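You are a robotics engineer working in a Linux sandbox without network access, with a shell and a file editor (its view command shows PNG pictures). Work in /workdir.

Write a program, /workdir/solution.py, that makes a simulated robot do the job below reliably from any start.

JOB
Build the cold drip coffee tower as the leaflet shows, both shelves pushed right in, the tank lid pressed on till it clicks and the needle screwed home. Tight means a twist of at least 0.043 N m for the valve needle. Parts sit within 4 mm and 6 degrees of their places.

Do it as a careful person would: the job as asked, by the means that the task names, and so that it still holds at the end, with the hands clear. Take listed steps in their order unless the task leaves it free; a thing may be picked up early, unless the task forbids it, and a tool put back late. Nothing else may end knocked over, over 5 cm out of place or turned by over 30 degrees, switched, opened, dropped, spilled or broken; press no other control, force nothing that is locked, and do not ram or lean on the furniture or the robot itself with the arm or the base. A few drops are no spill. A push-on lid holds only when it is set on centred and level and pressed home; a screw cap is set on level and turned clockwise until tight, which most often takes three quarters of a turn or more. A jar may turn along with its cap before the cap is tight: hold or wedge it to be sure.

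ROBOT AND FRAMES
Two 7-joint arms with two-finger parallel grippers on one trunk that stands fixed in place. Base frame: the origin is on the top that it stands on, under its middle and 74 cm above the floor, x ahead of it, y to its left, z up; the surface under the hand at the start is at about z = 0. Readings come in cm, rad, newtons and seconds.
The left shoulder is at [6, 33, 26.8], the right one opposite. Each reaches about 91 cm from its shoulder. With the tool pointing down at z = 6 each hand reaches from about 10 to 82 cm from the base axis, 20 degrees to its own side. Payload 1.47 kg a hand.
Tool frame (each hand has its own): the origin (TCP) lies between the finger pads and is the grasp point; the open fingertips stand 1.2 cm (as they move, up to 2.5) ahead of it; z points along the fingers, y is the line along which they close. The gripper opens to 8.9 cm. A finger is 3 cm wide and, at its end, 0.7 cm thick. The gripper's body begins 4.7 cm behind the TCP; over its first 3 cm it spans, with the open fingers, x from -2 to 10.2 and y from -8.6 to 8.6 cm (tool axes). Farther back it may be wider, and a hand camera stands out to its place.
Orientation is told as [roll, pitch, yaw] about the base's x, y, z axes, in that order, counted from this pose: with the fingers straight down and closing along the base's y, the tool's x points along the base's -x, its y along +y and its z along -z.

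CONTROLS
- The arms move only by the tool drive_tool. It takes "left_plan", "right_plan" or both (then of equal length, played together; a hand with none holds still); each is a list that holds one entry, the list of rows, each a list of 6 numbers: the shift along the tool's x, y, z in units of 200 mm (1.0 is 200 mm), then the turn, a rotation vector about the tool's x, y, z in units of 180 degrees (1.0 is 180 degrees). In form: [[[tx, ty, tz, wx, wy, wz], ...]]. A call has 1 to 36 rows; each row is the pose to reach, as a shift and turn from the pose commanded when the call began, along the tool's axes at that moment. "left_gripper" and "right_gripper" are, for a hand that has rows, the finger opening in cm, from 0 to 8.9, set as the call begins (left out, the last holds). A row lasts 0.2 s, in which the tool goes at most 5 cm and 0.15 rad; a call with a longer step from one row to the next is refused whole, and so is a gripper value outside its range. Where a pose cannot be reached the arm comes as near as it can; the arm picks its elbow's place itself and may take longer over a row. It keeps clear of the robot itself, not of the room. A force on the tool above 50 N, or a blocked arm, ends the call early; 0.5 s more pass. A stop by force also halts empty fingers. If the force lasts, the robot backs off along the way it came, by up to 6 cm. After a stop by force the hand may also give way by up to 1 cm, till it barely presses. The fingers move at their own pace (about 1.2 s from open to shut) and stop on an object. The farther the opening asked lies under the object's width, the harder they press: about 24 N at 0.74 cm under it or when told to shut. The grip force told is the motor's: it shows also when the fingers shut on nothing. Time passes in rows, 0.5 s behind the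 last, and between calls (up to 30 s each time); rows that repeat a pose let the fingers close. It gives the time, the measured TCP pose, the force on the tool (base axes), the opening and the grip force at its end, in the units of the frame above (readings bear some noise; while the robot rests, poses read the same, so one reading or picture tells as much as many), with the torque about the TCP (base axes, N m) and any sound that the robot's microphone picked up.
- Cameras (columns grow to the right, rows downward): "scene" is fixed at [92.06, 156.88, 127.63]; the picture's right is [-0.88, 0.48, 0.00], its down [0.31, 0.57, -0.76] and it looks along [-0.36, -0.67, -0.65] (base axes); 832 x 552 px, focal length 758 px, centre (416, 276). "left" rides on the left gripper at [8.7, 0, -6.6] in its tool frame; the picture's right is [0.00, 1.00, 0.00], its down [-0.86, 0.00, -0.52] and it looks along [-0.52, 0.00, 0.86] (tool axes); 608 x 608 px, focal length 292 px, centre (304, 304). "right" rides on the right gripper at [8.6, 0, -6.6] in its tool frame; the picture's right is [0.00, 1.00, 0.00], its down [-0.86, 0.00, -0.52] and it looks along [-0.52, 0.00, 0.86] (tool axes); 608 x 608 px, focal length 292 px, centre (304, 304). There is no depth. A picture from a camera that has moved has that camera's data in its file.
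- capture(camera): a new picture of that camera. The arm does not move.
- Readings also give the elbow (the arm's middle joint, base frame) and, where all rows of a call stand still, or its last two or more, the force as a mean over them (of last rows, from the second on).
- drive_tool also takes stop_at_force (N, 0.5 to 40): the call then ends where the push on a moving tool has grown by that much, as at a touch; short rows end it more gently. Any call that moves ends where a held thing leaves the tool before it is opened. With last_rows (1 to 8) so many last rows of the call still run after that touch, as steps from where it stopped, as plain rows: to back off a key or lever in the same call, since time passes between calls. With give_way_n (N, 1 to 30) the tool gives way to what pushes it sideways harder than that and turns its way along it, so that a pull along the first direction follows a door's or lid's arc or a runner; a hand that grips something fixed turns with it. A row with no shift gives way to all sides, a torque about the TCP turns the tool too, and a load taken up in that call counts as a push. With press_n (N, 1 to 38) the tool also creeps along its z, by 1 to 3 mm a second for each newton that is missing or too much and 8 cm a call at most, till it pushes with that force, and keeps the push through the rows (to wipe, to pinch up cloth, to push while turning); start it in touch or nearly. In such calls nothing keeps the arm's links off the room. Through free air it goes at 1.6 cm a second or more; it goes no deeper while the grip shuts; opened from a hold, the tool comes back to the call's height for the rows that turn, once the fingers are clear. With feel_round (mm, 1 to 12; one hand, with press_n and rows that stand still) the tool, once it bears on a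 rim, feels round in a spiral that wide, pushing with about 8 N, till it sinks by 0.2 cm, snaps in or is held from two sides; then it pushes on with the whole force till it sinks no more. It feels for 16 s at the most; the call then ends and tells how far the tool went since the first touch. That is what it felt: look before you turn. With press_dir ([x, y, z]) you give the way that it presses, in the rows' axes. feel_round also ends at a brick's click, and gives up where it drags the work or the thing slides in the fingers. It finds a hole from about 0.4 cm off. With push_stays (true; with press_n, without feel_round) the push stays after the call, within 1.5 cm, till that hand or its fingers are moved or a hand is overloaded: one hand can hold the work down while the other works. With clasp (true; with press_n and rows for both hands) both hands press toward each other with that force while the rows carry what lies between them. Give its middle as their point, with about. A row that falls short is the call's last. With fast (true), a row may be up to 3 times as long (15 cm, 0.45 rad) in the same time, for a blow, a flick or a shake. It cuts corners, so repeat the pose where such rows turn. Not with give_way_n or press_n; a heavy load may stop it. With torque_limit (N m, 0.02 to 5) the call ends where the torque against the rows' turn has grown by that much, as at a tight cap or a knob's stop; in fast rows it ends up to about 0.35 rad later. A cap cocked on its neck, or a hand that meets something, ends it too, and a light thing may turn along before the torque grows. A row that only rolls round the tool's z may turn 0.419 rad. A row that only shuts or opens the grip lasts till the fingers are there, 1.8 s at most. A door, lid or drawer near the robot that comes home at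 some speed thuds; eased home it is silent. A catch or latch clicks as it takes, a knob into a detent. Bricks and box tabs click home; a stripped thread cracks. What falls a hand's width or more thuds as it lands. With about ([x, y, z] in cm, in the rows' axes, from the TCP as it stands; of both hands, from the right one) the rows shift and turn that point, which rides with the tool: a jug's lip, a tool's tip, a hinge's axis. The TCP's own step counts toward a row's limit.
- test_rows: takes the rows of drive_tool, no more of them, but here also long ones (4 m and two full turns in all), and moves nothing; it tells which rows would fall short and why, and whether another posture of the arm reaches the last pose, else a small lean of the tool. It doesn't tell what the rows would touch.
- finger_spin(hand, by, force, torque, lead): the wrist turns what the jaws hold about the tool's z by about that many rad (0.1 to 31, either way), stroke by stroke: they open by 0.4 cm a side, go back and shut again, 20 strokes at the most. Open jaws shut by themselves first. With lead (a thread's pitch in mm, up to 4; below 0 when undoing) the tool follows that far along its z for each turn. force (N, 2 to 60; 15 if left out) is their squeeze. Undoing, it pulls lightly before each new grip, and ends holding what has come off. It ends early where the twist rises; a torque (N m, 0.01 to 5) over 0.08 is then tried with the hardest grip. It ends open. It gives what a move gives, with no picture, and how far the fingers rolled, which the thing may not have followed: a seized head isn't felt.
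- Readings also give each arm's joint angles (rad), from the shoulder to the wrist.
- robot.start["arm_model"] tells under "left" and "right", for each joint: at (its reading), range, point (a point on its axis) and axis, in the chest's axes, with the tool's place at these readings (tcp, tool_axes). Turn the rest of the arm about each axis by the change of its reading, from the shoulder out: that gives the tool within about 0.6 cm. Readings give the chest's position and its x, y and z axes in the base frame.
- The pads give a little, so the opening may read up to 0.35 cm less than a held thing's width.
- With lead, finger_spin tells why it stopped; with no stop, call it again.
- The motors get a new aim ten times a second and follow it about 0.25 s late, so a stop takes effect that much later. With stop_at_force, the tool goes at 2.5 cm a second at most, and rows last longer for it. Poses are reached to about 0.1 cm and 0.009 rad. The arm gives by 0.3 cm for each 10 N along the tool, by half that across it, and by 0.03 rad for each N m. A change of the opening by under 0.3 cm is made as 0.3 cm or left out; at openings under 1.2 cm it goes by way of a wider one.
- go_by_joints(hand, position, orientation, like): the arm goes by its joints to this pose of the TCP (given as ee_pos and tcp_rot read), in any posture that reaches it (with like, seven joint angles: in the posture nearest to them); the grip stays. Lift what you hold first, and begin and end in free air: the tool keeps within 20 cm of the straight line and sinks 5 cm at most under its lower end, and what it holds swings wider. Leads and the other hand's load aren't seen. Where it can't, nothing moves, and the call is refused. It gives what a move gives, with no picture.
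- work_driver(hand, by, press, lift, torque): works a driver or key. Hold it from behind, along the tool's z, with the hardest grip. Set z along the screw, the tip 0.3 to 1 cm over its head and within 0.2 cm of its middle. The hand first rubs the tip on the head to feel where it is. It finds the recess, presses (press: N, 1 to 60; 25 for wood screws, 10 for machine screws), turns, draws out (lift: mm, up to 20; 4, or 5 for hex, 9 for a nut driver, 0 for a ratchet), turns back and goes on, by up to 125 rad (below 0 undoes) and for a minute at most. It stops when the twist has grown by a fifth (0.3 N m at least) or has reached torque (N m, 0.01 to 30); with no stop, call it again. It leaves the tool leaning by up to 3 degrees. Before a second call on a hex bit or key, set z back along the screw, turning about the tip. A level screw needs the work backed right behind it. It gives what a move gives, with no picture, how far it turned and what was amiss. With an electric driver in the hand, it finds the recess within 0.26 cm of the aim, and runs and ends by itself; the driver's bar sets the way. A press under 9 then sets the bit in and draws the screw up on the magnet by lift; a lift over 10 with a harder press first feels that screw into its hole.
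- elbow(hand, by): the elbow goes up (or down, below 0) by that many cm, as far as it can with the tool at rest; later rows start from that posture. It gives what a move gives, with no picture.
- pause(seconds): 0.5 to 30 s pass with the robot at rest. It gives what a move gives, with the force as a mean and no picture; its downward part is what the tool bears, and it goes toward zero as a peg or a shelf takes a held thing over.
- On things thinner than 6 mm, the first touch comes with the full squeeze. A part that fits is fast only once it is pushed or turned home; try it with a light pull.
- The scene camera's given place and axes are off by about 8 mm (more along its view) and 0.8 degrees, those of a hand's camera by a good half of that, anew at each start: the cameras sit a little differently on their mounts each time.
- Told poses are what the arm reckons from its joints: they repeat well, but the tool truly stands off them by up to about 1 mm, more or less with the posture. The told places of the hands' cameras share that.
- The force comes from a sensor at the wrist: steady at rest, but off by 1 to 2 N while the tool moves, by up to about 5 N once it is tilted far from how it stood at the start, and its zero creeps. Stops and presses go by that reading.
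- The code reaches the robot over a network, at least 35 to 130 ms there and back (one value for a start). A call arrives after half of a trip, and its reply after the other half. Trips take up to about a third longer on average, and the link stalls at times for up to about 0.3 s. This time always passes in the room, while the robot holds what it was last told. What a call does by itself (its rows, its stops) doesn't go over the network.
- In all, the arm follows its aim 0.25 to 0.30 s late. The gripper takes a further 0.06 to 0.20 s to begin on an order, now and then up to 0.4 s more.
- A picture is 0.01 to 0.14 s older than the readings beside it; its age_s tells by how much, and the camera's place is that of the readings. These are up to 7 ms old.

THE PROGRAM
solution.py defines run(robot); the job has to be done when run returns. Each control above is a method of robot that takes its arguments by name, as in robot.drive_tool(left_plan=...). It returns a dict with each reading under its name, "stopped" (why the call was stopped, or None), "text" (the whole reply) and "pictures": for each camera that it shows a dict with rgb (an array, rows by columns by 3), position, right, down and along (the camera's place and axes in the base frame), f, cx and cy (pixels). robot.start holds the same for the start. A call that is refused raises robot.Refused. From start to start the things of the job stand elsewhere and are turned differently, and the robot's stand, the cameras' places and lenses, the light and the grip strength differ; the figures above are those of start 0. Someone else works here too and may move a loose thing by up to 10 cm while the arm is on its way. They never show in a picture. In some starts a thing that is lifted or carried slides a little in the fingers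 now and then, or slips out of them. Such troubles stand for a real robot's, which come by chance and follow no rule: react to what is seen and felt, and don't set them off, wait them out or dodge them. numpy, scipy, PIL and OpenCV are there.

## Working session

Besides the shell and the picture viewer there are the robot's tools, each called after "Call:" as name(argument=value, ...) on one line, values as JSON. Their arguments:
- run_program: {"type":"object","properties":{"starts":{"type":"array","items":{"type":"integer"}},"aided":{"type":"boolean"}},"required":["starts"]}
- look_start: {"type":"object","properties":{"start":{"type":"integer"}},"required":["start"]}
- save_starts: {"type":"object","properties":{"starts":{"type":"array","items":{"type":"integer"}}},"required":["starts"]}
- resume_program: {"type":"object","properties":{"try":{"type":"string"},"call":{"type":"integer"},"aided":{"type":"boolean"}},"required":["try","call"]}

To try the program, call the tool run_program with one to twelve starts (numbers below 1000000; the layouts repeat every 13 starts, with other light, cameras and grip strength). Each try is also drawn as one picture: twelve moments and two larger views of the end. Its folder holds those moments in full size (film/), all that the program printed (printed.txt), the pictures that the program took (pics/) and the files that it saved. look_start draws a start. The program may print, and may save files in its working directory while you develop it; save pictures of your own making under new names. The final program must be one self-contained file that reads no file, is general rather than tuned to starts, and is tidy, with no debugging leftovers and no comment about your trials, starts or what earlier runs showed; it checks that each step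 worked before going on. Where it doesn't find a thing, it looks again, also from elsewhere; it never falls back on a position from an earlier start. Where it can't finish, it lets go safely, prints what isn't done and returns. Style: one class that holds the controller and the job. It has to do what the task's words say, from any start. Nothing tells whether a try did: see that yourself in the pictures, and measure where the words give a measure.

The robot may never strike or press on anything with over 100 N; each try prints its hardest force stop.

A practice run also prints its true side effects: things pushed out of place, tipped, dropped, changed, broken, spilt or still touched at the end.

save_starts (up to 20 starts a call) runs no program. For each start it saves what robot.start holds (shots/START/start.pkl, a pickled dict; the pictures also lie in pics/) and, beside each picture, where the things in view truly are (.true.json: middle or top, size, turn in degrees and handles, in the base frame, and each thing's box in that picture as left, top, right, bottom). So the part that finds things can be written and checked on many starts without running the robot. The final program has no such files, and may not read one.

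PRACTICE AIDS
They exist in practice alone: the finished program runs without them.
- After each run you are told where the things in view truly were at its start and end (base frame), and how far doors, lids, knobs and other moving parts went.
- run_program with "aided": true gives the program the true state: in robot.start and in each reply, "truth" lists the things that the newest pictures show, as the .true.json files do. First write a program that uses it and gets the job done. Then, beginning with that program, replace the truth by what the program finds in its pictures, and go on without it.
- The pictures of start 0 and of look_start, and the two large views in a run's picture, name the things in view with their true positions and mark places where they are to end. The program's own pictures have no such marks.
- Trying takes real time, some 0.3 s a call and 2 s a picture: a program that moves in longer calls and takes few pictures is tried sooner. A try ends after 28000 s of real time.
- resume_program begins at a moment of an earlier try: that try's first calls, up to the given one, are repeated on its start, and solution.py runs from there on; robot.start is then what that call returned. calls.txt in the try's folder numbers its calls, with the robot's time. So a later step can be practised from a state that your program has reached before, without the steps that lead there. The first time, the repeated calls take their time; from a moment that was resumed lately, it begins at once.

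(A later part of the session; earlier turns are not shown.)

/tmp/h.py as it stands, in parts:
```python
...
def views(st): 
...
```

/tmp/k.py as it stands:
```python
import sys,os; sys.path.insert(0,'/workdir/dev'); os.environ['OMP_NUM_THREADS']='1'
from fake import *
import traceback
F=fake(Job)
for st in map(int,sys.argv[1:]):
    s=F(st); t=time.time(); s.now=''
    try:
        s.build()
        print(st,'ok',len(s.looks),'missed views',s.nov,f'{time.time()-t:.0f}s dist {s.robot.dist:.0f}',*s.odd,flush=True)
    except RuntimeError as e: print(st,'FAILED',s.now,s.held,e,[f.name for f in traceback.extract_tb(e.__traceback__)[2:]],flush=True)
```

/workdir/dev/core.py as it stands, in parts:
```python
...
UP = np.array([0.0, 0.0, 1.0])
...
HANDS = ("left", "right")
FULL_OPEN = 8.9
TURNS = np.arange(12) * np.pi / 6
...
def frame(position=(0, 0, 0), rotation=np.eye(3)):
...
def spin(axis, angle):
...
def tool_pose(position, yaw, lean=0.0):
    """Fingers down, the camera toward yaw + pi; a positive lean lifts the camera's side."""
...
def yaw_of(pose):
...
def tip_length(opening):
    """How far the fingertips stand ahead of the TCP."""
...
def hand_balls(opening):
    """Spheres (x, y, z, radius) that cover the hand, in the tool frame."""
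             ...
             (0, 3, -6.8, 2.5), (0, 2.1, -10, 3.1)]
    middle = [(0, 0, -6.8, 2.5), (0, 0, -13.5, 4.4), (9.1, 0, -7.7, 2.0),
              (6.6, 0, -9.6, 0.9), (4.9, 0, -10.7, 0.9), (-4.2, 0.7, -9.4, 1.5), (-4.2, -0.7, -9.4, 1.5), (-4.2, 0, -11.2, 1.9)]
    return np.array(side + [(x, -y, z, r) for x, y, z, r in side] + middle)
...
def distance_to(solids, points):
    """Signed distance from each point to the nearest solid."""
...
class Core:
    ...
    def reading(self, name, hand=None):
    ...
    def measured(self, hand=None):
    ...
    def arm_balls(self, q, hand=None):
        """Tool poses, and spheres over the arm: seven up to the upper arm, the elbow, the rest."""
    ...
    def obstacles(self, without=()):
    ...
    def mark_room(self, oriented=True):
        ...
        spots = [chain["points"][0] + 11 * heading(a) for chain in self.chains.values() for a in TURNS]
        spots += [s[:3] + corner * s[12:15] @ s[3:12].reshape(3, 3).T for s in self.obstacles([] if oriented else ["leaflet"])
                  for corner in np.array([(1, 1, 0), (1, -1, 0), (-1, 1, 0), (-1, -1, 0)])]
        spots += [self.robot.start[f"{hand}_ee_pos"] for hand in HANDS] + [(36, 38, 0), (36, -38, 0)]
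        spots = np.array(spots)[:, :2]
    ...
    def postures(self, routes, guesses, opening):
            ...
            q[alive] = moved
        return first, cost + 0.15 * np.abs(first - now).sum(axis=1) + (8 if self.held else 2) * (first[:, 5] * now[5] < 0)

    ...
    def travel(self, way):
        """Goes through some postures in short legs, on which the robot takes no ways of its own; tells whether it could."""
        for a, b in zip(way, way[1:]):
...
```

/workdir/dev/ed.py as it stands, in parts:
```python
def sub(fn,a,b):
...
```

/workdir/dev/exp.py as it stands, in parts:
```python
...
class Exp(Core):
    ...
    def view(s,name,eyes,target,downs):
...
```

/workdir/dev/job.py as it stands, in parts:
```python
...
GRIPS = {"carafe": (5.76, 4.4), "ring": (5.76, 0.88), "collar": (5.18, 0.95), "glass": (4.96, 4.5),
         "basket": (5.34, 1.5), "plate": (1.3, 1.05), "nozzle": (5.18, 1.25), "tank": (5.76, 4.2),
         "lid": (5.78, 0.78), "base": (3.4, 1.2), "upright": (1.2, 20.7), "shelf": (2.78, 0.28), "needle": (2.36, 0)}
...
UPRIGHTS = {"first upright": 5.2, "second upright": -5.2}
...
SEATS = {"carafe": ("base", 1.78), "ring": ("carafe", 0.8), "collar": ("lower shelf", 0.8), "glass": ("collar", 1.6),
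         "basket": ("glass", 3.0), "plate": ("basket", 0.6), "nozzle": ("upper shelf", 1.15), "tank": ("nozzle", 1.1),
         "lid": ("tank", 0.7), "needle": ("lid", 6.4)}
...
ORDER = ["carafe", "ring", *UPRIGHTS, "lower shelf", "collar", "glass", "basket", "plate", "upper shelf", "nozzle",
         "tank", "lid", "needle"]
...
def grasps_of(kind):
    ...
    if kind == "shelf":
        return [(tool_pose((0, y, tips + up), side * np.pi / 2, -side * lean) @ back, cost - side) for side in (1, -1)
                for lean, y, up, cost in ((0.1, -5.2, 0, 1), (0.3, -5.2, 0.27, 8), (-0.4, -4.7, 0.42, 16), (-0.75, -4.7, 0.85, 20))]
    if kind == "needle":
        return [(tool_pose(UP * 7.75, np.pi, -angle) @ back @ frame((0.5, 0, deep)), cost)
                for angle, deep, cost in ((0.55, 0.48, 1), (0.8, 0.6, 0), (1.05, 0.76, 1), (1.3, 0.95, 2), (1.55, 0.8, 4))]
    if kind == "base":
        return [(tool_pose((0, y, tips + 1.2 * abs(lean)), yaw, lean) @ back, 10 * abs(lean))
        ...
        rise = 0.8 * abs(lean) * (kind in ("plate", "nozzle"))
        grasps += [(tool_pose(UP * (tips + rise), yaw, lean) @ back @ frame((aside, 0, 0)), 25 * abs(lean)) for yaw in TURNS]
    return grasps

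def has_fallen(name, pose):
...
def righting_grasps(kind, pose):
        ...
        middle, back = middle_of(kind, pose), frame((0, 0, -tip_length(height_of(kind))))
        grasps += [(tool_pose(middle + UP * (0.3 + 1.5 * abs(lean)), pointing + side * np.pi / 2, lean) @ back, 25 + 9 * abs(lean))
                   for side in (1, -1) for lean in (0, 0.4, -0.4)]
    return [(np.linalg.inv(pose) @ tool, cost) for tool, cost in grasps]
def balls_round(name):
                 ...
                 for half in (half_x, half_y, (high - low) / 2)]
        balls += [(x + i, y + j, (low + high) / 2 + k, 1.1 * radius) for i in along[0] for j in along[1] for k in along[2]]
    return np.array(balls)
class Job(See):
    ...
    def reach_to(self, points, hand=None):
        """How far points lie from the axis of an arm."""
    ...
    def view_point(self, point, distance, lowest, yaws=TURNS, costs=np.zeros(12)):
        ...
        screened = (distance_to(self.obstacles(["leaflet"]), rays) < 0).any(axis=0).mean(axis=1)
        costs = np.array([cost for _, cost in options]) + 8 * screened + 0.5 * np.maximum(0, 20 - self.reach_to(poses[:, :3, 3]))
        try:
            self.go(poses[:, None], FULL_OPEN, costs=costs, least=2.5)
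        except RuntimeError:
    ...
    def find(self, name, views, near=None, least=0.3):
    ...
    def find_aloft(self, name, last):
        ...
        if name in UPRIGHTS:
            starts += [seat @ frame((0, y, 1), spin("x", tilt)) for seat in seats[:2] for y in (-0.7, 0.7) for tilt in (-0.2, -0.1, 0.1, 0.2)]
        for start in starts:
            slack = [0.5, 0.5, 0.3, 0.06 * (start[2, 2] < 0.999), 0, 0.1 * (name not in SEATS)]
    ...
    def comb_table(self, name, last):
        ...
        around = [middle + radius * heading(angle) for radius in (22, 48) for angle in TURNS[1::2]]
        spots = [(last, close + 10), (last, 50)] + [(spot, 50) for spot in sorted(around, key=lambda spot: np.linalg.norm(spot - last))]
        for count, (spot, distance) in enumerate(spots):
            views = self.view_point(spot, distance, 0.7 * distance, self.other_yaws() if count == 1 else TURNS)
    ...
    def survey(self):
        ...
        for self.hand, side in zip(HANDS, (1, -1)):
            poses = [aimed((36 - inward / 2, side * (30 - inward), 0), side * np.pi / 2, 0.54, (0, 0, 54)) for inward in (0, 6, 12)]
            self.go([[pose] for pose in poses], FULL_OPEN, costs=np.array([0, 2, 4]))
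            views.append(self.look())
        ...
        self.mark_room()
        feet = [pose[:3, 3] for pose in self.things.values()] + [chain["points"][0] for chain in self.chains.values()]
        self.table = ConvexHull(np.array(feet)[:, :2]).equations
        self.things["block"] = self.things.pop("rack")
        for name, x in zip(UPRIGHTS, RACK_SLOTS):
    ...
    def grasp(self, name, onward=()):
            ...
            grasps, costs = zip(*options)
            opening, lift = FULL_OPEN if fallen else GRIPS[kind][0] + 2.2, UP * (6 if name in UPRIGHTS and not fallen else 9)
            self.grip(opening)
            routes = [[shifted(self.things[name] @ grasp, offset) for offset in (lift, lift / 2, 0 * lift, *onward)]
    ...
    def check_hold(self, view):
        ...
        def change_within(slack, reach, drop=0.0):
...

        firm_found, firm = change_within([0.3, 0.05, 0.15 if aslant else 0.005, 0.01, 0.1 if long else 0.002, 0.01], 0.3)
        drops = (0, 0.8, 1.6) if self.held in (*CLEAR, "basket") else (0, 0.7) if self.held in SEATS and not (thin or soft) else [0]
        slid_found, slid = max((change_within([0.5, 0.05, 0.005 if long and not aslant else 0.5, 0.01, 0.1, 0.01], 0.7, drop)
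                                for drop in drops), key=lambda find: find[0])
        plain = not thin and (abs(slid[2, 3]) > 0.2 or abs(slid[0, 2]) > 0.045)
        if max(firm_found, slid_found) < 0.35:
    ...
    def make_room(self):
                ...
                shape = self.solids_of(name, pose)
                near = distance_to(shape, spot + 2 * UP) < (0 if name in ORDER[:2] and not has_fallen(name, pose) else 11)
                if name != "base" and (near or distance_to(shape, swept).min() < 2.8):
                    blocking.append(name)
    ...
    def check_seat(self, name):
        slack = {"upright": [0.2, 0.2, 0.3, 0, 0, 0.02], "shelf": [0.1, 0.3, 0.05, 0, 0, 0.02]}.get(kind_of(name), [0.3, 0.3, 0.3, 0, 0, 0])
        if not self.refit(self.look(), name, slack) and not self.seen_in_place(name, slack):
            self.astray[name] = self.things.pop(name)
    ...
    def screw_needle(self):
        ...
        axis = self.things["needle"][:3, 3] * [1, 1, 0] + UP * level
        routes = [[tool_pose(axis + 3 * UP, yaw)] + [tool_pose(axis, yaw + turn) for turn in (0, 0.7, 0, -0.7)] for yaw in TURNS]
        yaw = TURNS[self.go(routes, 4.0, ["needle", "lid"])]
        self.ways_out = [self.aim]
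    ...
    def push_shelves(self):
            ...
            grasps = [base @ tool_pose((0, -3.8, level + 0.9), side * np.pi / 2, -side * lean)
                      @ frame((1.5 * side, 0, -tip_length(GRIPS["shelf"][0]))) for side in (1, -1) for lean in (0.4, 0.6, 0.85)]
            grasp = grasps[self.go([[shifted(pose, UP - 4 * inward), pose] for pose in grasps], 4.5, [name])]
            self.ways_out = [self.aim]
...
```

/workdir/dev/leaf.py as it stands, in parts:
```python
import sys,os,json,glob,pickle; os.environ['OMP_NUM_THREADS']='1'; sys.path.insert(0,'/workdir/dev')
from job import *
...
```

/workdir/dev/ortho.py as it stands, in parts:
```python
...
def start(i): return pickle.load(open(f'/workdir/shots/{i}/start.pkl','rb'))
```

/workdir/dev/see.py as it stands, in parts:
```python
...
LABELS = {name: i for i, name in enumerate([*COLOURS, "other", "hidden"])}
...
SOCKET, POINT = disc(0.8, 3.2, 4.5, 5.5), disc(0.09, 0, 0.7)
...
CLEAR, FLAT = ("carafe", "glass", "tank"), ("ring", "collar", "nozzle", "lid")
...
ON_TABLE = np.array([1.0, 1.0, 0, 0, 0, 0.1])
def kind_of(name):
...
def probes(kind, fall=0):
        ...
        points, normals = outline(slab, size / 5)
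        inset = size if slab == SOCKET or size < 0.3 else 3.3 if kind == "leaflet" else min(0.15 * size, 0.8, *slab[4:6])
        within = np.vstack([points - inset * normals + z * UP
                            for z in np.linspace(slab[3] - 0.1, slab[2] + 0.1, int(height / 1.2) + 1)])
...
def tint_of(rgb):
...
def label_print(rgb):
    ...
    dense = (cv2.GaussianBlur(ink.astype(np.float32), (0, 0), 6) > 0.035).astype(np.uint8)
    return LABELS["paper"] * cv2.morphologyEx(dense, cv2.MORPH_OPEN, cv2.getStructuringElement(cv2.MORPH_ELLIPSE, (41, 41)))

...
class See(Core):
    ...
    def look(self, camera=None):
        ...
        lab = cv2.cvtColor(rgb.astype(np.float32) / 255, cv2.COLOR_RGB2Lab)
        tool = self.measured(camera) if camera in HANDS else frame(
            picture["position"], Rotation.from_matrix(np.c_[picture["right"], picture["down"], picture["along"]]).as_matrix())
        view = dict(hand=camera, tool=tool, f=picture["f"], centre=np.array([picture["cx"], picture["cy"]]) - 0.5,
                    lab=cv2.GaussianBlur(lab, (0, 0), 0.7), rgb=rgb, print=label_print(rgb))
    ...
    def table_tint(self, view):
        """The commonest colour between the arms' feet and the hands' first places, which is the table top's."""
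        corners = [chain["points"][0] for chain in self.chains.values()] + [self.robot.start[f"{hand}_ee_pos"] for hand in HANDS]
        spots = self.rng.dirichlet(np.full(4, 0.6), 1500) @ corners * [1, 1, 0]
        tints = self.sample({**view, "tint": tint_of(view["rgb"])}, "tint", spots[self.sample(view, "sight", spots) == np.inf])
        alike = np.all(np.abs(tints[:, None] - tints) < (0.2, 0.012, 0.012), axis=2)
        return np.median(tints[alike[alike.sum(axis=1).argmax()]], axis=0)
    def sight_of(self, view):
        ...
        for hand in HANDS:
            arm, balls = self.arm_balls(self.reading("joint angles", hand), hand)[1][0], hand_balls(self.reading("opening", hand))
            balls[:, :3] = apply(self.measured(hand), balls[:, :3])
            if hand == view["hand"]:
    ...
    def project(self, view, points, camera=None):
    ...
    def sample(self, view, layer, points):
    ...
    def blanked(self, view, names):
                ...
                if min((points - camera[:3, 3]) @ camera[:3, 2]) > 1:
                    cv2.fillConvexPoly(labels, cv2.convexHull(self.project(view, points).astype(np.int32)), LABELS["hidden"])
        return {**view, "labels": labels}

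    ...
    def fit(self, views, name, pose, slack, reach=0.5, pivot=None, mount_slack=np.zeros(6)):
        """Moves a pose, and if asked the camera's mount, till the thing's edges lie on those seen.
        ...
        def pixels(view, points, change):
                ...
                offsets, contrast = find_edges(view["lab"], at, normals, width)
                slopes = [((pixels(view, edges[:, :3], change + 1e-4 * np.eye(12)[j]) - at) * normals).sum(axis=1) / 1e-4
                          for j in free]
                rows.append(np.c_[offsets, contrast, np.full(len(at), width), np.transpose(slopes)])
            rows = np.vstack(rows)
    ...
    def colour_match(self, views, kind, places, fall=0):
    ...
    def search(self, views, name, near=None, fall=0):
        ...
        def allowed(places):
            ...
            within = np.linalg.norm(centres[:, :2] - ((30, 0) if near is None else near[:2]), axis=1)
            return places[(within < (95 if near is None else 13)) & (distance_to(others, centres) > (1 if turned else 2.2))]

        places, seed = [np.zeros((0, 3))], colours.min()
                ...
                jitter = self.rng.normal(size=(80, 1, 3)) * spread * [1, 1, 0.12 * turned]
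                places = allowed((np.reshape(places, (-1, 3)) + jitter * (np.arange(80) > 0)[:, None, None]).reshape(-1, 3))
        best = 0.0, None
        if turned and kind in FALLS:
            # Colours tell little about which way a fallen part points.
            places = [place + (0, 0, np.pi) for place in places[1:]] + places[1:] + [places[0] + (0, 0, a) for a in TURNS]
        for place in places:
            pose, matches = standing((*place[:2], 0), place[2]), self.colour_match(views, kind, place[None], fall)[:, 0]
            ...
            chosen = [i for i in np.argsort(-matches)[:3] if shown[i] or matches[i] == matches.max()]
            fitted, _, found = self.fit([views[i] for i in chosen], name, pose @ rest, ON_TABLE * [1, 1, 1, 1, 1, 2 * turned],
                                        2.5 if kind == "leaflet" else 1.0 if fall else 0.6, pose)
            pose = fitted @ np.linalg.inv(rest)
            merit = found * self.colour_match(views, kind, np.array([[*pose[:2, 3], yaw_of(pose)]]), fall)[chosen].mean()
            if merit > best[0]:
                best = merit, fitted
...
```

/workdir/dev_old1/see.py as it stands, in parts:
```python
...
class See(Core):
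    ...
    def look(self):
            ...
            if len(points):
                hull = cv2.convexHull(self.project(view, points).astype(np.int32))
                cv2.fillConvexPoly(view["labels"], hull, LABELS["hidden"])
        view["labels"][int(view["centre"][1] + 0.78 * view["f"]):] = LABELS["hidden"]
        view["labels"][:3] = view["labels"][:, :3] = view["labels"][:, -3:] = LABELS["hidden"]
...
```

```bash
cd /workdir; cat > /tmp/e.py <<'EOF'
import sys; sys.path.insert(0,'/workdir/dev')
from ed import *
C,S,J='core.py','see.py','job.py'
sub(C,'''    middle = [(0, 0, -6.8, 2.5), (0, 0, -13.5, 4.4), (9.1, 0, -7.7, 2.0),
              (6.6, 0, -9.6, 0.9), (4.9, 0, -10.7, 0.9), (-4.2, 0.7''','''    middle = [(0, 0, -6.8, 2.5), (0, 0, -13.5, 4.4), (9.1, 0, -7.7, 2.0), (6.6, 0, -9.6, 0.9), (4.9, 0, -10.7, 0.9),
              (-4.2, 0.7''')
sub(C,'''.T for s in self.obstacles([] if oriented else ["leaflet"])
''','''.T
                  for s in self.obstacles([] if oriented else ["leaflet"])
''')
sub(C,'''        return first, cost + 0.15 * np.abs(first - now).sum(axis=1) + (8 if self.held else 2) * (first[:, 5] * now[5] < 0)''','''        turned_over = first[:, 5] * now[5] < 0
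        return first, cost + 0.15 * np.abs(first - now).sum(axis=1) + (8 if self.held else 2) * turned_over''')
sub(C,'''Goes through some postures in short legs, on which the robot takes no ways of its own; tells whether it could.''','''Goes through postures in short legs, on which the robot takes no ways of its own; tells whether it could.''')
sub(S,'''        inset = size if slab == SOCKET or size < 0.3 else 3.3 if kind == "leaflet" else min(0.15 * size, 0.8, *slab[4:6])
''','''        margin = 3.3 if kind == "leaflet" else min(0.15 * size, 0.8, *slab[4:6])
        inset = size if slab == SOCKET or size < 0.3 else margin
''')
sub(S,'''    return LABELS["paper"] * cv2.morphologyEx(dense, cv2.MORPH_OPEN, cv2.getStructuringElement(cv2.MORPH_ELLIPSE, (41, 41)))''','''    patch = cv2.getStructuringElement(cv2.MORPH_ELLIPSE, (41, 41))
    return LABELS["paper"] * cv2.morphologyEx(dense, cv2.MORPH_OPEN, patch)''')
sub(S,'''        tool = self.measured(camera) if camera in HANDS else frame(
            picture["position"], Rotation.from_matrix(np.c_[picture["right"], picture["down"], picture["along"]]).as_matrix())
''','''        axes = Rotation.from_matrix(np.c_[picture["right"], picture["down"], picture["along"]]).as_matrix()
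        tool = self.measured(camera) if camera in HANDS else frame(picture["position"], axes)
''')
sub(S,'''self.chains.values()] + [self.robot.start[f"{hand}_ee_pos"] for hand in HANDS]
''','''self.chains.values()]
        corners += [self.robot.start[f"{hand}_ee_pos"] for hand in HANDS]
''')
sub(S,'''        tints = self.sample({**view, "tint": tint_of(view["rgb"])}, "tint", spots[self.sample(view, "sight", spots) == np.inf])
''','''        spots = spots[self.sample(view, "sight", spots) == np.inf]
        tints = self.sample({**view, "tint": tint_of(view["rgb"])}, "tint", spots)
''')
sub(S,'''            arm, balls = self.arm_balls(self.reading("joint angles", hand), hand)[1][0], hand_balls(self.reading("opening", hand))
''','''            arm = self.arm_balls(self.reading("joint angles", hand), hand)[1][0]
            balls = hand_balls(self.reading("opening", hand))
''')
sub(S,'''                    cv2.fillConvexPoly(labels, cv2.convexHull(self.project(view, points).astype(np.int32)), LABELS["hidden"])
''','''                    hull = cv2.convexHull(self.project(view, points).astype(np.int32))
                    cv2.fillConvexPoly(labels, hull, LABELS["hidden"])
''')
sub(S,'''                slopes = [((pixels(view, edges[:, :3], change + 1e-4 * np.eye(12)[j]) - at) * normals).sum(axis=1) / 1e-4
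                          for j in free]
''','''                slopes = [((pixels(view, edges[:, :3], change + tiny) - at) * normals).sum(axis=1) / 1e-4
                          for tiny in 1e-4 * np.eye(12)[free]]
''')
sub(S,'''            return places[(within < (95 if near is None else 13)) & (distance_to(others, centres) > (1 if turned else 2.2))]
''','''            vacant = distance_to(others, centres) > (1 if turned else 2.2)
            return places[(within < (95 if near is None else 13)) & vacant]
''')
sub(S,'''                places = allowed((np.reshape(places, (-1, 3)) + jitter * (np.arange(80) > 0)[:, None, None]).reshape(-1, 3))
''','''                jitter[0] = 0
                places = allowed((np.reshape(places, (-1, 3)) + jitter).reshape(-1, 3))
''')
sub(S,'''            places = [place + (0, 0, np.pi) for place in places[1:]] + places[1:] + [places[0] + (0, 0, a) for a in TURNS]
''','''            first, *others_found = places
            places = [place + (0, 0, yaw) for yaw in (np.pi, 0) for place in others_found]
            places += [first + (0, 0, yaw) for yaw in TURNS]
''')
sub(S,'''            fitted, _, found = self.fit([views[i] for i in chosen], name, pose @ rest, ON_TABLE * [1, 1, 1, 1, 1, 2 * turned],
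                                        2.5 if kind == "leaflet" else 1.0 if fall else 0.6, pose)
''','''            reach = 2.5 if kind == "leaflet" else 1.0 if fall else 0.6
            fitted, _, found = self.fit([views[i] for i in chosen], name, pose @ rest,
                                        ON_TABLE * [1, 1, 1, 1, 1, 2 * turned], reach, pose)
''')
sub(S,'''            merit = found * self.colour_match(views, kind, np.array([[*pose[:2, 3], yaw_of(pose)]]), fall)[chosen].mean()
''','''            matches = self.colour_match(views, kind, np.array([[*pose[:2, 3], yaw_of(pose)]]), fall)
            merit = found * matches[chosen].mean()
''')
sub(J,'''        return [(tool_pose((0, y, tips + up), side * np.pi / 2, -side * lean) @ back, cost - side) for side in (1, -1)
                for lean, y, up, cost in ((0.1, -5.2, 0, 1), (0.3, -5.2, 0.27, 8), (-0.4, -4.7, 0.42, 16), (-0.75, -4.7, 0.85, 20))]
''','''        ways = (0.1, -5.2, 0, 1), (0.3, -5.2, 0.27, 8), (-0.4, -4.7, 0.42, 16), (-0.75, -4.7, 0.85, 20)
        return [(tool_pose((0, y, tips + up), side * np.pi / 2, -side * lean) @ back, cost - side)
                for side in (1, -1) for lean, y, up, cost in ways]
''')
sub(J,'''        return [(tool_pose(UP * 7.75, np.pi, -angle) @ back @ frame((0.5, 0, deep)), cost)
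                for angle, deep, cost in ((0.55, 0.48, 1), (0.8, 0.6, 0), (1.05, 0.76, 1), (1.3, 0.95, 2), (1.55, 0.8, 4))]
''','''        ways = (0.55, 0.48, 1), (0.8, 0.6, 0), (1.05, 0.76, 1), (1.3, 0.95, 2), (1.55, 0.8, 4)
        return [(tool_pose(UP * 7.75, np.pi, -angle) @ back @ frame((0.5, 0, deep)), cost)
                for angle, deep, cost in ways]
''')
sub(J,''' @ back @ frame((aside, 0, 0)), 25 * abs(lean)) for yaw in TURNS]''',''' @ back @ frame((aside, 0, 0)), 25 * abs(lean))
                   for yaw in TURNS]''')
sub(J,''' @ back, 25 + 9 * abs(lean))
                   for side in (1, -1)''',''' @ back,
                    25 + 9 * abs(lean)) for side in (1, -1)''')
sub(J,''' for i in along[0] for j in along[1] for k in along[2]]''',''' for i, j, k in product(*along)]''')
sub(J,''' + 8 * screened + 0.5 * np.maximum(0, 20 - self.reach_to(poses[:, :3, 3]))
''',''' + 8 * screened
        costs += 0.5 * np.maximum(0, 20 - self.reach_to(poses[:, :3, 3]))
''')
sub(J,''' spin("x", tilt)) for seat in seats[:2] for y''',''' spin("x", tilt))
                       for seat in seats[:2] for y''')
sub(J,'''        spots = [(last, close + 10), (last, 50)] + [(spot, 50) for spot in sorted(around, key=lambda spot: np.linalg.norm(spot - last))]
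''','''        around.sort(key=lambda spot: np.linalg.norm(spot - last))
        spots = [(last, close + 10), (last, 50)] + [(spot, 50) for spot in around]
''')
sub(J,''' 0.54, (0, 0, 54)) for inward in (0, 6, 12)]''',''' 0.54, (0, 0, 54))
                     for inward in (0, 6, 12)]''')
sub(J,'''            opening, lift = FULL_OPEN if fallen else GRIPS[kind][0] + 2.2, UP * (6 if name in UPRIGHTS and not fallen else 9)
''','''            opening = FULL_OPEN if fallen else GRIPS[kind][0] + 2.2
            lift = UP * (6 if name in UPRIGHTS and not fallen else 9)
''')
sub(J,'''        firm_found, firm = change_within([0.3, 0.05, 0.15 if aslant else 0.005, 0.01, 0.1 if long else 0.002, 0.01], 0.3)
        drops = (0, 0.8, 1.6) if self.held in (*CLEAR, "basket") else (0, 0.7) if self.held in SEATS and not (thin or soft) else [0]
        slid_found, slid = max((change_within([0.5, 0.05, 0.005 if long and not aslant else 0.5, 0.01, 0.1, 0.01], 0.7, drop)
                                for drop in drops), key=lambda find: find[0])
''','''        firm_slack = [0.3, 0.05, 0.15 if aslant else 0.005, 0.01, 0.1 if long else 0.002, 0.01]
        slid_slack = [0.5, 0.05, 0.005 if long and not aslant else 0.5, 0.01, 0.1, 0.01]
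        tall, rigid = self.held in (*CLEAR, "basket"), self.held in SEATS and not (thin or soft)
        drops = (0, 0.8, 1.6) if tall else (0, 0.7) if rigid else [0]
        firm_found, firm = change_within(firm_slack, 0.3)
        slid_found, slid = max((change_within(slid_slack, 0.7, drop) for drop in drops), key=lambda find: find[0])
''')
sub(J,'''                near = distance_to(shape, spot + 2 * UP) < (0 if name in ORDER[:2] and not has_fallen(name, pose) else 11)
''','''                soon_gone = name in ORDER[:2] and not has_fallen(name, pose)
                near = distance_to(shape, spot + 2 * UP) < (0 if soon_gone else 11)
''')
sub(J,'''        slack = {"upright": [0.2, 0.2, 0.3, 0, 0, 0.02], "shelf": [0.1, 0.3, 0.05, 0, 0, 0.02]}.get(kind_of(name), [0.3, 0.3, 0.3, 0, 0, 0])
''','''        slacks = {"upright": [0.2, 0.2, 0.3, 0, 0, 0.02], "shelf": [0.1, 0.3, 0.05, 0, 0, 0.02]}
        slack = slacks.get(kind_of(name), [0.3, 0.3, 0.3, 0, 0, 0])
''')
sub(J,''' for turn in (0, 0.7, 0, -0.7)] for yaw in TURNS]''',''' for turn in (0, 0.7, 0, -0.7)]
                  for yaw in TURNS]''')
sub(J,''' -tip_length(GRIPS["shelf"][0]))) for side in (1, -1) for lean''',''' -tip_length(GRIPS["shelf"][0])))
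                      for side in (1, -1) for lean''')
EOF
python3 /tmp/e.py; sed -i 's/first, \*others_found = places/first, *further = places/; s/for place in others_found/for place in further/' dev/see.py; grep -n -B6 -A3 "first, \*further" dev/see.py; python3 dev/build.py; awk 'length>120' solution.py; python3 dev/leaf.py | head -5; python3 dev/k.py 2
```

```text
421-                jitter = self.rng.normal(size=(80, 1, 3)) * spread * [1, 1, 0.12 * turned]
422-                jitter[0] = 0
423-                places = allowed((np.reshape(places, (-1, 3)) + jitter).reshape(-1, 3))
424-        best = 0.0, None
425-        if turned and kind in FALLS:
426-            # Colours tell little about which way a fallen part points.
427:            first, *further = places
428-            places = [place + (0, 0, yaw) for yaw in (np.pi, 0) for place in further]
429-            places += [first + (0, 0, yaw) for yaw in TURNS]
430-        for place in places:
1781 lines; longest 120
0 0 m0.67 at 7,64 y96 face 0.82 | true None 
0 13 m0.50 at 9,61 y99 face 0.68 | true None 
0 26 m0.48 at 4,64 y97 face 0.85 | true None 
0 117 m0.77 at 7,64 y98 face 0.91 | true None 
1 1 m0.58 at 11,66 y90 face 0.85 | true None 
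   grasp basket [0.   0.55 3.64] -0.25
2 ok 77 missed views 0 32s dist 96
```

```bash
cd /workdir; cp solution.py dev/built_063.py
```

```text
(no output)
```

Call:
run_program(starts=[130,131,132,133,134,135,136])

```text
start 130: the program ran to its end; ended at 1068 s after 630 calls; force stops 0; side effects: none; picture: runs/063_start130/film.png
truly, at the start (base frame, cm): slate base middle [20.0, 25.8, 1.3], turned -92.0 degrees; slotted upright middle [28.9, 1.5, 12.8], turned 91.0 degrees; slotted shelf middle [48.6, 20.1, 0.5], turned -153.0 degrees; slotted upright middle [28.8, 7.0, 12.8], turned 91.0 degrees; slotted shelf middle [40.4, -15.5, 0.5], turned 134.0 degrees; coffee carafe middle [35.1, 24.4, 3.6], turned 93.0 degrees; funnel ring middle [33.9, 42.3, 0.9], turned -41.0 degrees; rubber collar middle [56.6, 40.7, 0.9], turned 6.0 degrees; brew glass middle [26.7, 70.5, 3.1], turned -81.0 degrees; coffee basket middle [30.4, 55.8, 2.0], turned 59.0 degrees; shower plate middle [43.4, 39.7, 1.2], turned -79.0 degrees; drip nozzle middle [46.0, 47.5, 1.2], turned 154.0 degrees; water tank middle [46.4, 72.7, 3.6], turned 1.0 degrees; tank lid middle [49.7, 60.0, 0.8], turned -100.0 degrees; valve needle middle [11.7, 11.0, 0.8], turned -144.0 degrees; parts block middle [28.8, 7.0, 2.3], turned 91.0 degrees
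truly, at the end (base frame, cm): slate base middle [34.8, 27.0, 1.3], turned -92.0 degrees; slotted upright middle [34.6, 21.8, 13.2], turned 88.0 degrees; slotted shelf middle [36.4, 26.9, 22.7], turned 88.0 degrees; slotted upright middle [35.0, 32.2, 13.2], turned 88.0 degrees; slotted shelf middle [36.4, 26.9, 11.1], turned 88.0 degrees; coffee carafe middle [34.7, 27.0, 4.4], turned 122.0 degrees; funnel ring middle [34.7, 27.0, 8.2], turned -73.0 degrees; rubber collar middle [34.7, 27.0, 11.7], turned 36.0 degrees; brew glass middle [34.7, 27.1, 14.0], turned -172.0 degrees; coffee basket middle [34.7, 27.1, 16.1], turned -3.0 degrees; shower plate middle [34.7, 27.1, 18.7], turned -80.0 degrees; drip nozzle middle [34.8, 27.0, 23.2], turned 92.0 degrees; water tank middle [34.8, 26.9, 26.8], turned -14.0 degrees; tank lid middle [34.8, 26.9, 30.6], turned 3.0 degrees; valve needle middle [34.8, 26.9, 28.7], turned 58.0 degrees; leaflet middle [3.4, 63.4, 13.3], turned 97.0 degrees
The tower is built.

start 131: the program ran to its end; ended at 1016 s after 611 calls; force stops 0; side effects: none; picture: runs/063_start131/film.png
truly, at the start (base frame, cm): slate base middle [24.9, 31.5, 1.3], turned 25.0 degrees; slotted upright middle [21.5, -4.2, 12.8], turned 94.0 degrees; slotted shelf middle [37.5, 10.2, 0.5], turned 79.0 degrees; slotted upright middle [21.1, 1.3, 12.8], turned 94.0 degrees; slotted shelf middle [39.8, -12.3, 0.5], turned 145.0 degrees; coffee carafe middle [42.0, 47.2, 3.6], turned -91.0 degrees; funnel ring middle [54.2, 8.1, 0.9], turned -158.0 degrees; rubber collar middle [53.0, 56.1, 0.9], turned 90.0 degrees; brew glass middle [25.2, 47.5, 3.1], turned 45.0 degrees; coffee basket middle [50.2, 23.9, 2.0], turned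 -178.0 degrees; shower plate middle [50.5, 65.0, 1.2], turned -103.0 degrees; drip nozzle middle [47.2, 39.7, 1.2], turned -88.0 degrees; water tank middle [27.9, 69.9, 3.6], turned 172.0 degrees; tank lid middle [39.4, 64.2, 0.8], turned -151.0 degrees; valve needle middle [23.9, 17.3, 0.8], turned 4.0 degrees; parts block middle [21.1, 1.3, 2.3], turned 94.0 degrees
truly, at the end (base frame, cm): slate base middle [36.8, 30.1, 1.3], turned 25.0 degrees; slotted upright middle [32.1, 28.0, 13.2], turned 25.0 degrees; slotted shelf middle [37.4, 28.7, 11.1], turned 25.0 degrees; slotted upright middle [41.5, 32.3, 13.2], turned 25.0 degrees; slotted shelf middle [37.5, 28.8, 22.7], turned 25.0 degrees; coffee carafe middle [36.7, 30.2, 4.4], turned -126.0 degrees; rubber collar middle [36.7, 30.2, 11.7], turned -2.0 degrees; brew glass middle [36.7, 30.2, 14.0], turned -80.0 degrees; coffee basket middle [36.7, 30.2, 16.1], turned 26.0 degrees; shower plate middle [36.7, 30.2, 18.7], turned -168.0 degrees; drip nozzle middle [36.7, 30.2, 23.2], turned 119.0 degrees; water tank middle [36.8, 30.3, 26.8], turned 31.0 degrees; tank lid middle [36.8, 30.3, 30.7], turned -23.0 degrees; valve needle middle [36.8, 30.3, 28.8], turned -85.0 degrees; leaflet middle [9.1, 66.0, 13.3], turned 90.0 degrees
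The tower is built.

start 132: the program ran to its end; ended at 1024 s after 583 calls; force stops 0; side effects: none; picture: runs/063_start132/film.png
truly, at the start (base frame, cm): slate base middle [30.6, 20.1, 1.3], turned 2.0 degrees; slotted upright middle [29.4, -2.9, 12.8], turned 110.0 degrees; slotted shelf middle [49.6, 17.3, 0.5], turned 8.0 degrees; slotted upright middle [27.6, 2.3, 12.8], turned 110.0 degrees; slotted shelf middle [51.3, -6.6, 0.5], turned 118.0 degrees; coffee carafe middle [39.0, 75.4, 3.6], turned 79.0 degrees; funnel ring middle [39.4, 47.5, 0.9], turned 169.0 degrees; rubber collar middle [51.3, 42.2, 0.9], turned 56.0 degrees; brew glass middle [47.1, 30.2, 3.1], turned 164.0 degrees; coffee basket middle [26.7, 33.0, 2.0], turned -71.0 degrees; shower plate middle [41.1, 39.5, 1.2], turned -30.0 degrees; drip nozzle middle [55.6, 30.1, 1.2], turned -18.0 degrees; water tank middle [30.2, 58.6, 3.6], turned 75.0 degrees; tank lid middle [52.7, 65.9, 0.8], turned -63.0 degrees; valve needle middle [36.5, 30.6, 0.8], turned 2.0 degrees; parts block middle [27.6, 2.3, 2.3], turned 110.0 degrees
truly, at the end (base frame, cm): slate base middle [30.6, 20.1, 1.3], turned 2.0 degrees; slotted upright middle [25.4, 20.0, 13.2], turned 2.0 degrees; slotted shelf middle [30.6, 18.6, 22.7], turned 2.0 degrees; slotted upright middle [35.8, 20.3, 13.2], turned 2.0 degrees; slotted shelf middle [30.6, 18.6, 11.1], turned 2.0 degrees; coffee carafe middle [30.7, 20.1, 4.4], turned 21.0 degrees; funnel ring middle [30.6, 20.0, 8.2], turned 142.0 degrees; rubber collar middle [30.6, 20.1, 11.7], turned -93.0 degrees; brew glass middle [30.5, 20.1, 14.0], turned 106.0 degrees; coffee basket middle [30.5, 20.0, 16.1], turned 110.0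 degrees; shower plate middle [30.5, 20.0, 18.7], turned -88.0 degrees; drip nozzle middle [30.6, 20.2, 23.2], turned -167.0 degrees; water tank middle [30.6, 20.2, 26.8], turned 178.0 degrees; tank lid middle [30.6, 20.2, 30.7], turned 68.0 degrees; valve needle middle [30.6, 20.2, 28.8], turned 172.0 degrees; leaflet middle [11.0, 64.6, 13.3], turned 84.0 degrees
basket: there is no room for the hand
The tower is built.

start 133: the program ran to its end; ended at 1157 s after 654 calls; force stops 0; side effects: none; picture: runs/063_start133/film.png
truly, at the start (base frame, cm): slate base middle [24.1, 24.6, 1.3], turned 40.0 degrees; slotted upright middle [19.3, -3.9, 12.8], turned 69.0 degrees; slotted shelf middle [48.3, 13.9, 0.5], turned 8.0 degrees; slotted upright middle [21.3, 1.2, 12.8], turned 69.0 degrees; slotted shelf middle [35.2, -16.5, 0.5], turned 163.0 degrees; coffee carafe middle [30.4, 43.7, 3.6], turned -33.0 degrees; funnel ring middle [46.8, 40.3, 0.9], turned 170.0 degrees; rubber collar middle [40.2, 56.0, 0.9], turned -9.0 degrees; brew glass middle [53.5, 51.8, 3.1], turned -137.0 degrees; coffee basket middle [25.1, 54.2, 2.0], turned -32.0 degrees; shower plate middle [42.5, 23.9, 1.2], turned 1.0 degrees; drip nozzle middle [40.3, 64.4, 1.2], turned -174.0 degrees; water tank middle [27.5, 65.5, 3.6], turned -89.0 degrees; tank lid middle [54.9, 64.6, 0.8], turned -177.0 degrees; valve needle middle [20.4, 41.7, 0.8], turned 144.0 degrees; leaflet middle [3.9, 64.3, 13.3], turned 83.0 degrees
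truly, at the end (base frame, cm): slate base middle [39.0, 28.9, 1.3], turned 40.0 degrees; slotted upright middle [35.0, 25.6, 13.2], turned 40.0 degrees; slotted shelf middle [40.0, 27.7, 11.1], turned 40.0 degrees; slotted upright middle [43.0, 32.3, 13.2], turned 40.0 degrees; slotted shelf middle [40.1, 27.8, 22.7], turned 40.0 degrees; coffee carafe middle [39.0, 29.0, 4.4], turned -83.0 degrees; funnel ring middle [39.0, 29.0, 8.2], turned 180.0 degrees; rubber collar middle [38.9, 28.9, 11.7], turned -88.0 degrees; brew glass middle [38.9, 28.9, 14.0], turned 173.0 degrees; coffee basket middle [38.9, 28.9, 16.1], turned -81.0 degrees; shower plate middle [38.9, 29.0, 18.7], turned 41.0 degrees; drip nozzle middle [39.0, 29.0, 23.2], turned 46.0 degrees; water tank middle [39.0, 29.0, 26.8], turned 169.0 degrees; tank lid middle [39.0, 29.0, 30.6], turned 78.0 degrees; valve needle middle [39.0, 29.0, 28.7], turned 113.0 degrees; leaflet middle [3.9, 64.3, 13.3], turned 83.0 degrees
The tower is built.

start 134: the program ran to its end; ended at 1022 s after 597 calls; force stops 0; side effects: none; picture: runs/063_start134/film.png
truly, at the start (base frame, cm): slate base middle [36.2, 22.2, 1.3], turned -105.0 degrees; slotted upright middle [20.9, -0.3, 12.8], turned 29.0 degrees; slotted shelf middle [46.8, -0.9, 0.5], turned 128.0 degrees; slotted upright middle [25.7, 2.4, 12.8], turned 29.0 degrees; slotted shelf middle [11.7, -18.4, 0.5], turned -84.0 degrees; coffee carafe middle [65.1, 24.2, 3.6], turned 122.0 degrees; funnel ring middle [60.4, 30.9, 0.9], turned 132.0 degrees; rubber collar middle [60.0, 16.5, 0.9], turned 101.0 degrees; brew glass middle [48.7, 37.1, 3.1], turned -32.0 degrees; coffee basket middle [51.5, 28.0, 2.0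], turned 41.0 degrees; shower plate middle [55.1, 6.1, 1.2], turned -46.0 degrees; drip nozzle middle [72.7, 40.1, 1.2], turned -119.0 degrees; water tank middle [57.4, 42.7, 3.6], turned 177.0 degrees; tank lid middle [75.8, 29.8, 0.8], turned 19.0 degrees; valve needle middle [32.8, -11.1, 0.8], turned -137.0 degrees; leaflet middle [38.9, 64.6, 13.3], turned 34.0 degrees
truly, at the end (base frame, cm): slate base middle [36.2, 22.2, 1.3], turned -105.0 degrees; slotted upright middle [34.8, 17.2, 13.2], turned 75.0 degrees; slotted shelf middle [37.7, 21.8, 22.7], turned 75.0 degrees; slotted upright middle [37.5, 27.2, 13.2], turned 75.0 degrees; slotted shelf middle [37.7, 21.7, 11.1], turned 75.0 degrees; coffee carafe middle [36.2, 22.3, 4.4], turned 107.0 degrees; funnel ring middle [36.3, 22.3, 8.2], turned 86.0 degrees; rubber collar middle [36.1, 22.2, 11.7], turned 150.0 degrees; brew glass middle [36.1, 22.2, 14.0], turned -47.0 degrees; coffee basket middle [36.1, 22.1, 16.1], turned 56.0 degrees; shower plate middle [36.1, 22.1, 18.7], turned -31.0 degrees; drip nozzle middle [36.1, 22.1, 23.2], turned 168.0 degrees; water tank middle [36.0, 22.1, 26.8], turned -115.0 degrees; tank lid middle [36.0, 22.1, 30.7], turned 86.0 degrees; valve needle middle [36.0, 22.1, 28.8], turned 86.0 degrees; leaflet middle [38.9, 64.6, 13.3], turned 34.0 degrees
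lower shelf: it needs another grip
The tower is built.

start 135: the program ran to its end; ended at 992 s after 591 calls; force stops 0; side effects: none; picture: runs/063_start135/film.png
truly, at the start (base frame, cm): slate base middle [37.0, 19.4, 1.3], turned 48.0 degrees; slotted upright middle [8.2, 7.1, 12.8], turned 15.0 degrees; slotted shelf middle [42.5, 0.4, 0.5], turned 120.0 degrees; slotted upright middle [13.5, 8.5, 12.8], turned 15.0 degrees; slotted shelf middle [25.7, -11.2, 0.5], turned -133.0 degrees; coffee carafe middle [51.1, 35.5, 3.6], turned 137.0 degrees; funnel ring middle [48.4, 12.4, 0.9], turned -51.0 degrees; rubber collar middle [22.4, 27.2, 0.9], turned 14.0 degrees; brew glass middle [60.2, 14.7, 3.1], turned 30.0 degrees; coffee basket middle [61.1, 27.8, 2.0], turned -34.0 degrees; shower plate middle [71.8, 24.5, 1.2], turned -67.0 degrees; drip nozzle middle [52.2, 24.6, 1.2], turned -46.0 degrees; water tank middle [55.7, 49.6, 3.6], turned -139.0 degrees; tank lid middle [73.6, 36.6, 0.8], turned 77.0 degrees; valve needle middle [16.6, -5.2, 0.8], turned 116.0 degrees; leaflet middle [43.2, 63.6, 13.3], turned 43.0 degrees
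truly, at the end (base frame, cm): slate base middle [37.0, 19.4, 1.3], turned 48.0 degrees; slotted upright middle [33.5, 15.6, 13.2], turned 48.0 degrees; slotted shelf middle [38.1, 18.4, 11.1], turned 48.0 degrees; slotted upright middle [40.4, 23.3, 13.2], turned 48.0 degrees; slotted shelf middle [38.1, 18.4, 22.7], turned 48.0 degrees; coffee carafe middle [36.9, 19.5, 4.4], turned 95.0 degrees; funnel ring middle [36.9, 19.5, 8.2], turned -63.0 degrees; rubber collar middle [37.0, 19.5, 11.7], turned 69.0 degrees; brew glass middle [37.0, 19.4, 14.0], turned -12.0 degrees; coffee basket middle [37.0, 19.4, 16.1], turned -46.0 degrees; shower plate middle [36.9, 19.4, 18.7], turned 129.0 degrees; drip nozzle middle [36.9, 19.4, 23.2], turned -179.0 degrees; water tank middle [36.9, 19.5, 26.8], turned 12.0 degrees; tank lid middle [36.9, 19.5, 30.6], turned -76.0 degrees; valve needle middle [36.9, 19.5, 28.7], turned -65.0 degrees; leaflet middle [43.2, 63.6, 13.3], turned 43.0 degrees
plate: it slipped out of the fingers
The tower is built.

start 136: the program ran to its end; ended at 1201 s after 705 calls; force stops 0; side effects: none; picture: runs/063_start136/film.png
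truly, at the start (base frame, cm): slate base middle [22.2, -23.7, 1.3], turned -84.0 degrees; slotted upright middle [28.3, 10.7, 12.8], turned -61.0 degrees; slotted shelf middle [4.4, -18.2, 0.5], turned -86.0 degrees; slotted upright middle [31.0, 5.9, 12.8], turned -61.0 degrees; slotted shelf middle [11.3, 19.2, 0.5], turned -149.0 degrees; coffee carafe middle [4.2, -58.2, 3.6], turned 19.0 degrees; funnel ring middle [38.8, -24.6, 0.9], turned 72.0 degrees; rubber collar middle [18.9, -39.2, 0.9], turned 96.0 degrees; brew glass middle [33.9, -58.9, 3.1], turned 10.0 degrees; coffee basket middle [37.0, -43.9, 2.0], turned 46.0 degrees; shower plate middle [0.0, -46.4, 1.2], turned -73.0 degrees; drip nozzle middle [16.5, -48.1, 1.2], turned 74.0 degrees; water tank middle [21.5, -63.1, 3.6], turned 31.0 degrees; tank lid middle [18.7, -73.5, 0.8], turned 151.0 degrees; valve needle middle [16.1, 4.0, 0.8], turned -83.0 degrees; parts block middle [31.0, 5.9, 2.3], turned -61.0 degrees
truly, at the end (base frame, cm): slate base middle [28.2, -14.5, 1.3], turned -84.0 degrees; slotted upright middle [28.7, -19.7, 13.2], turned 95.0 degrees; slotted shelf middle [29.9, -14.4, 22.7], turned 94.0 degrees; slotted upright middle [27.7, -9.3, 13.2], turned 95.0 degrees; slotted shelf middle [29.8, -14.3, 11.1], turned 96.0 degrees; funnel ring middle [28.2, -14.4, 8.2], turned 137.0 degrees; valve needle middle [28.3, -14.4, 28.7], turned -100.0 degrees; leaflet middle [56.4, -40.6, 13.3], turned -95.0 degrees
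lower shelf: it needs another grip
shelves: the lower shelf is not right in
shelves: the lower shelf is not right in
shelves: the lower shelf is not right in
Not finished: the work on the shelves failed. Parts not in place: none.
```

```bash
cd /workdir; ls runs/063_start136/pics/*.png | tail -14 | xargs -n1 basename | tr '\n' ' '; tail -95 runs/063_start136/calls.txt | awk '{printf "%s:%s ", $1, substr($4,1,4)}'; python3 - <<'EOF'
import cv2,glob,numpy as np
f=sorted(glob.glob('/workdir/runs/063_start136/pics/*.png'))[-9:]
ims=[cv2.resize(cv2.imread(x),(420,420),interpolation=cv2.INTER_AREA) for x in f]
cv2.imwrite('/tmp/m.png',np.vstack([np.hstack(ims[i:i+3]) for i in (0,3,6)]))
EOF
```

```text
550_right.png 563_right.png 566_right.png 574_right.png 577_right.png 592_right.png 596_right.png 720_right.png 723_right.png 734_right.png 736_right.png 747_right.png 749_right.png 762_right.png 611:driv 612:driv 613:driv 614:driv 615:driv 616:driv 617:driv 618:driv 619:driv 620:driv 621:driv 622:driv 623:driv 624:driv 625:driv 626:driv 627:driv 628:driv 629:driv 630:driv 631:driv 632:driv 633:driv 634:driv 635:driv 636:driv 637:driv 638:driv 639:driv 640:driv 641:driv 642:driv 643:driv 644:driv 645:driv 646:driv 647:driv 648:driv 649:driv 650:driv 651:driv 652:driv 653:driv 654:driv 655:driv 656:driv 657:driv 658:driv 659:driv 660:driv 661:driv 662:capt 663:go_b 664:go_b 665:capt 666:driv 667:go_b 668:go_b 669:driv 670:driv 671:driv 672:driv 673:driv 674:go_b 675:go_b 676:capt 677:go_b 678:capt 679:driv 680:go_b 681:go_b 682:driv 683:driv 684:driv 685:driv 686:driv 687:go_b 688:go_b 689:capt 690:go_b 691:capt 692:driv 693:go_b 694:go_b 695:driv 696:driv 697:driv 698:driv 699:driv 700:go_b 701:go_b 702:go_b 703:capt 704:go_b 705:go_b 
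```

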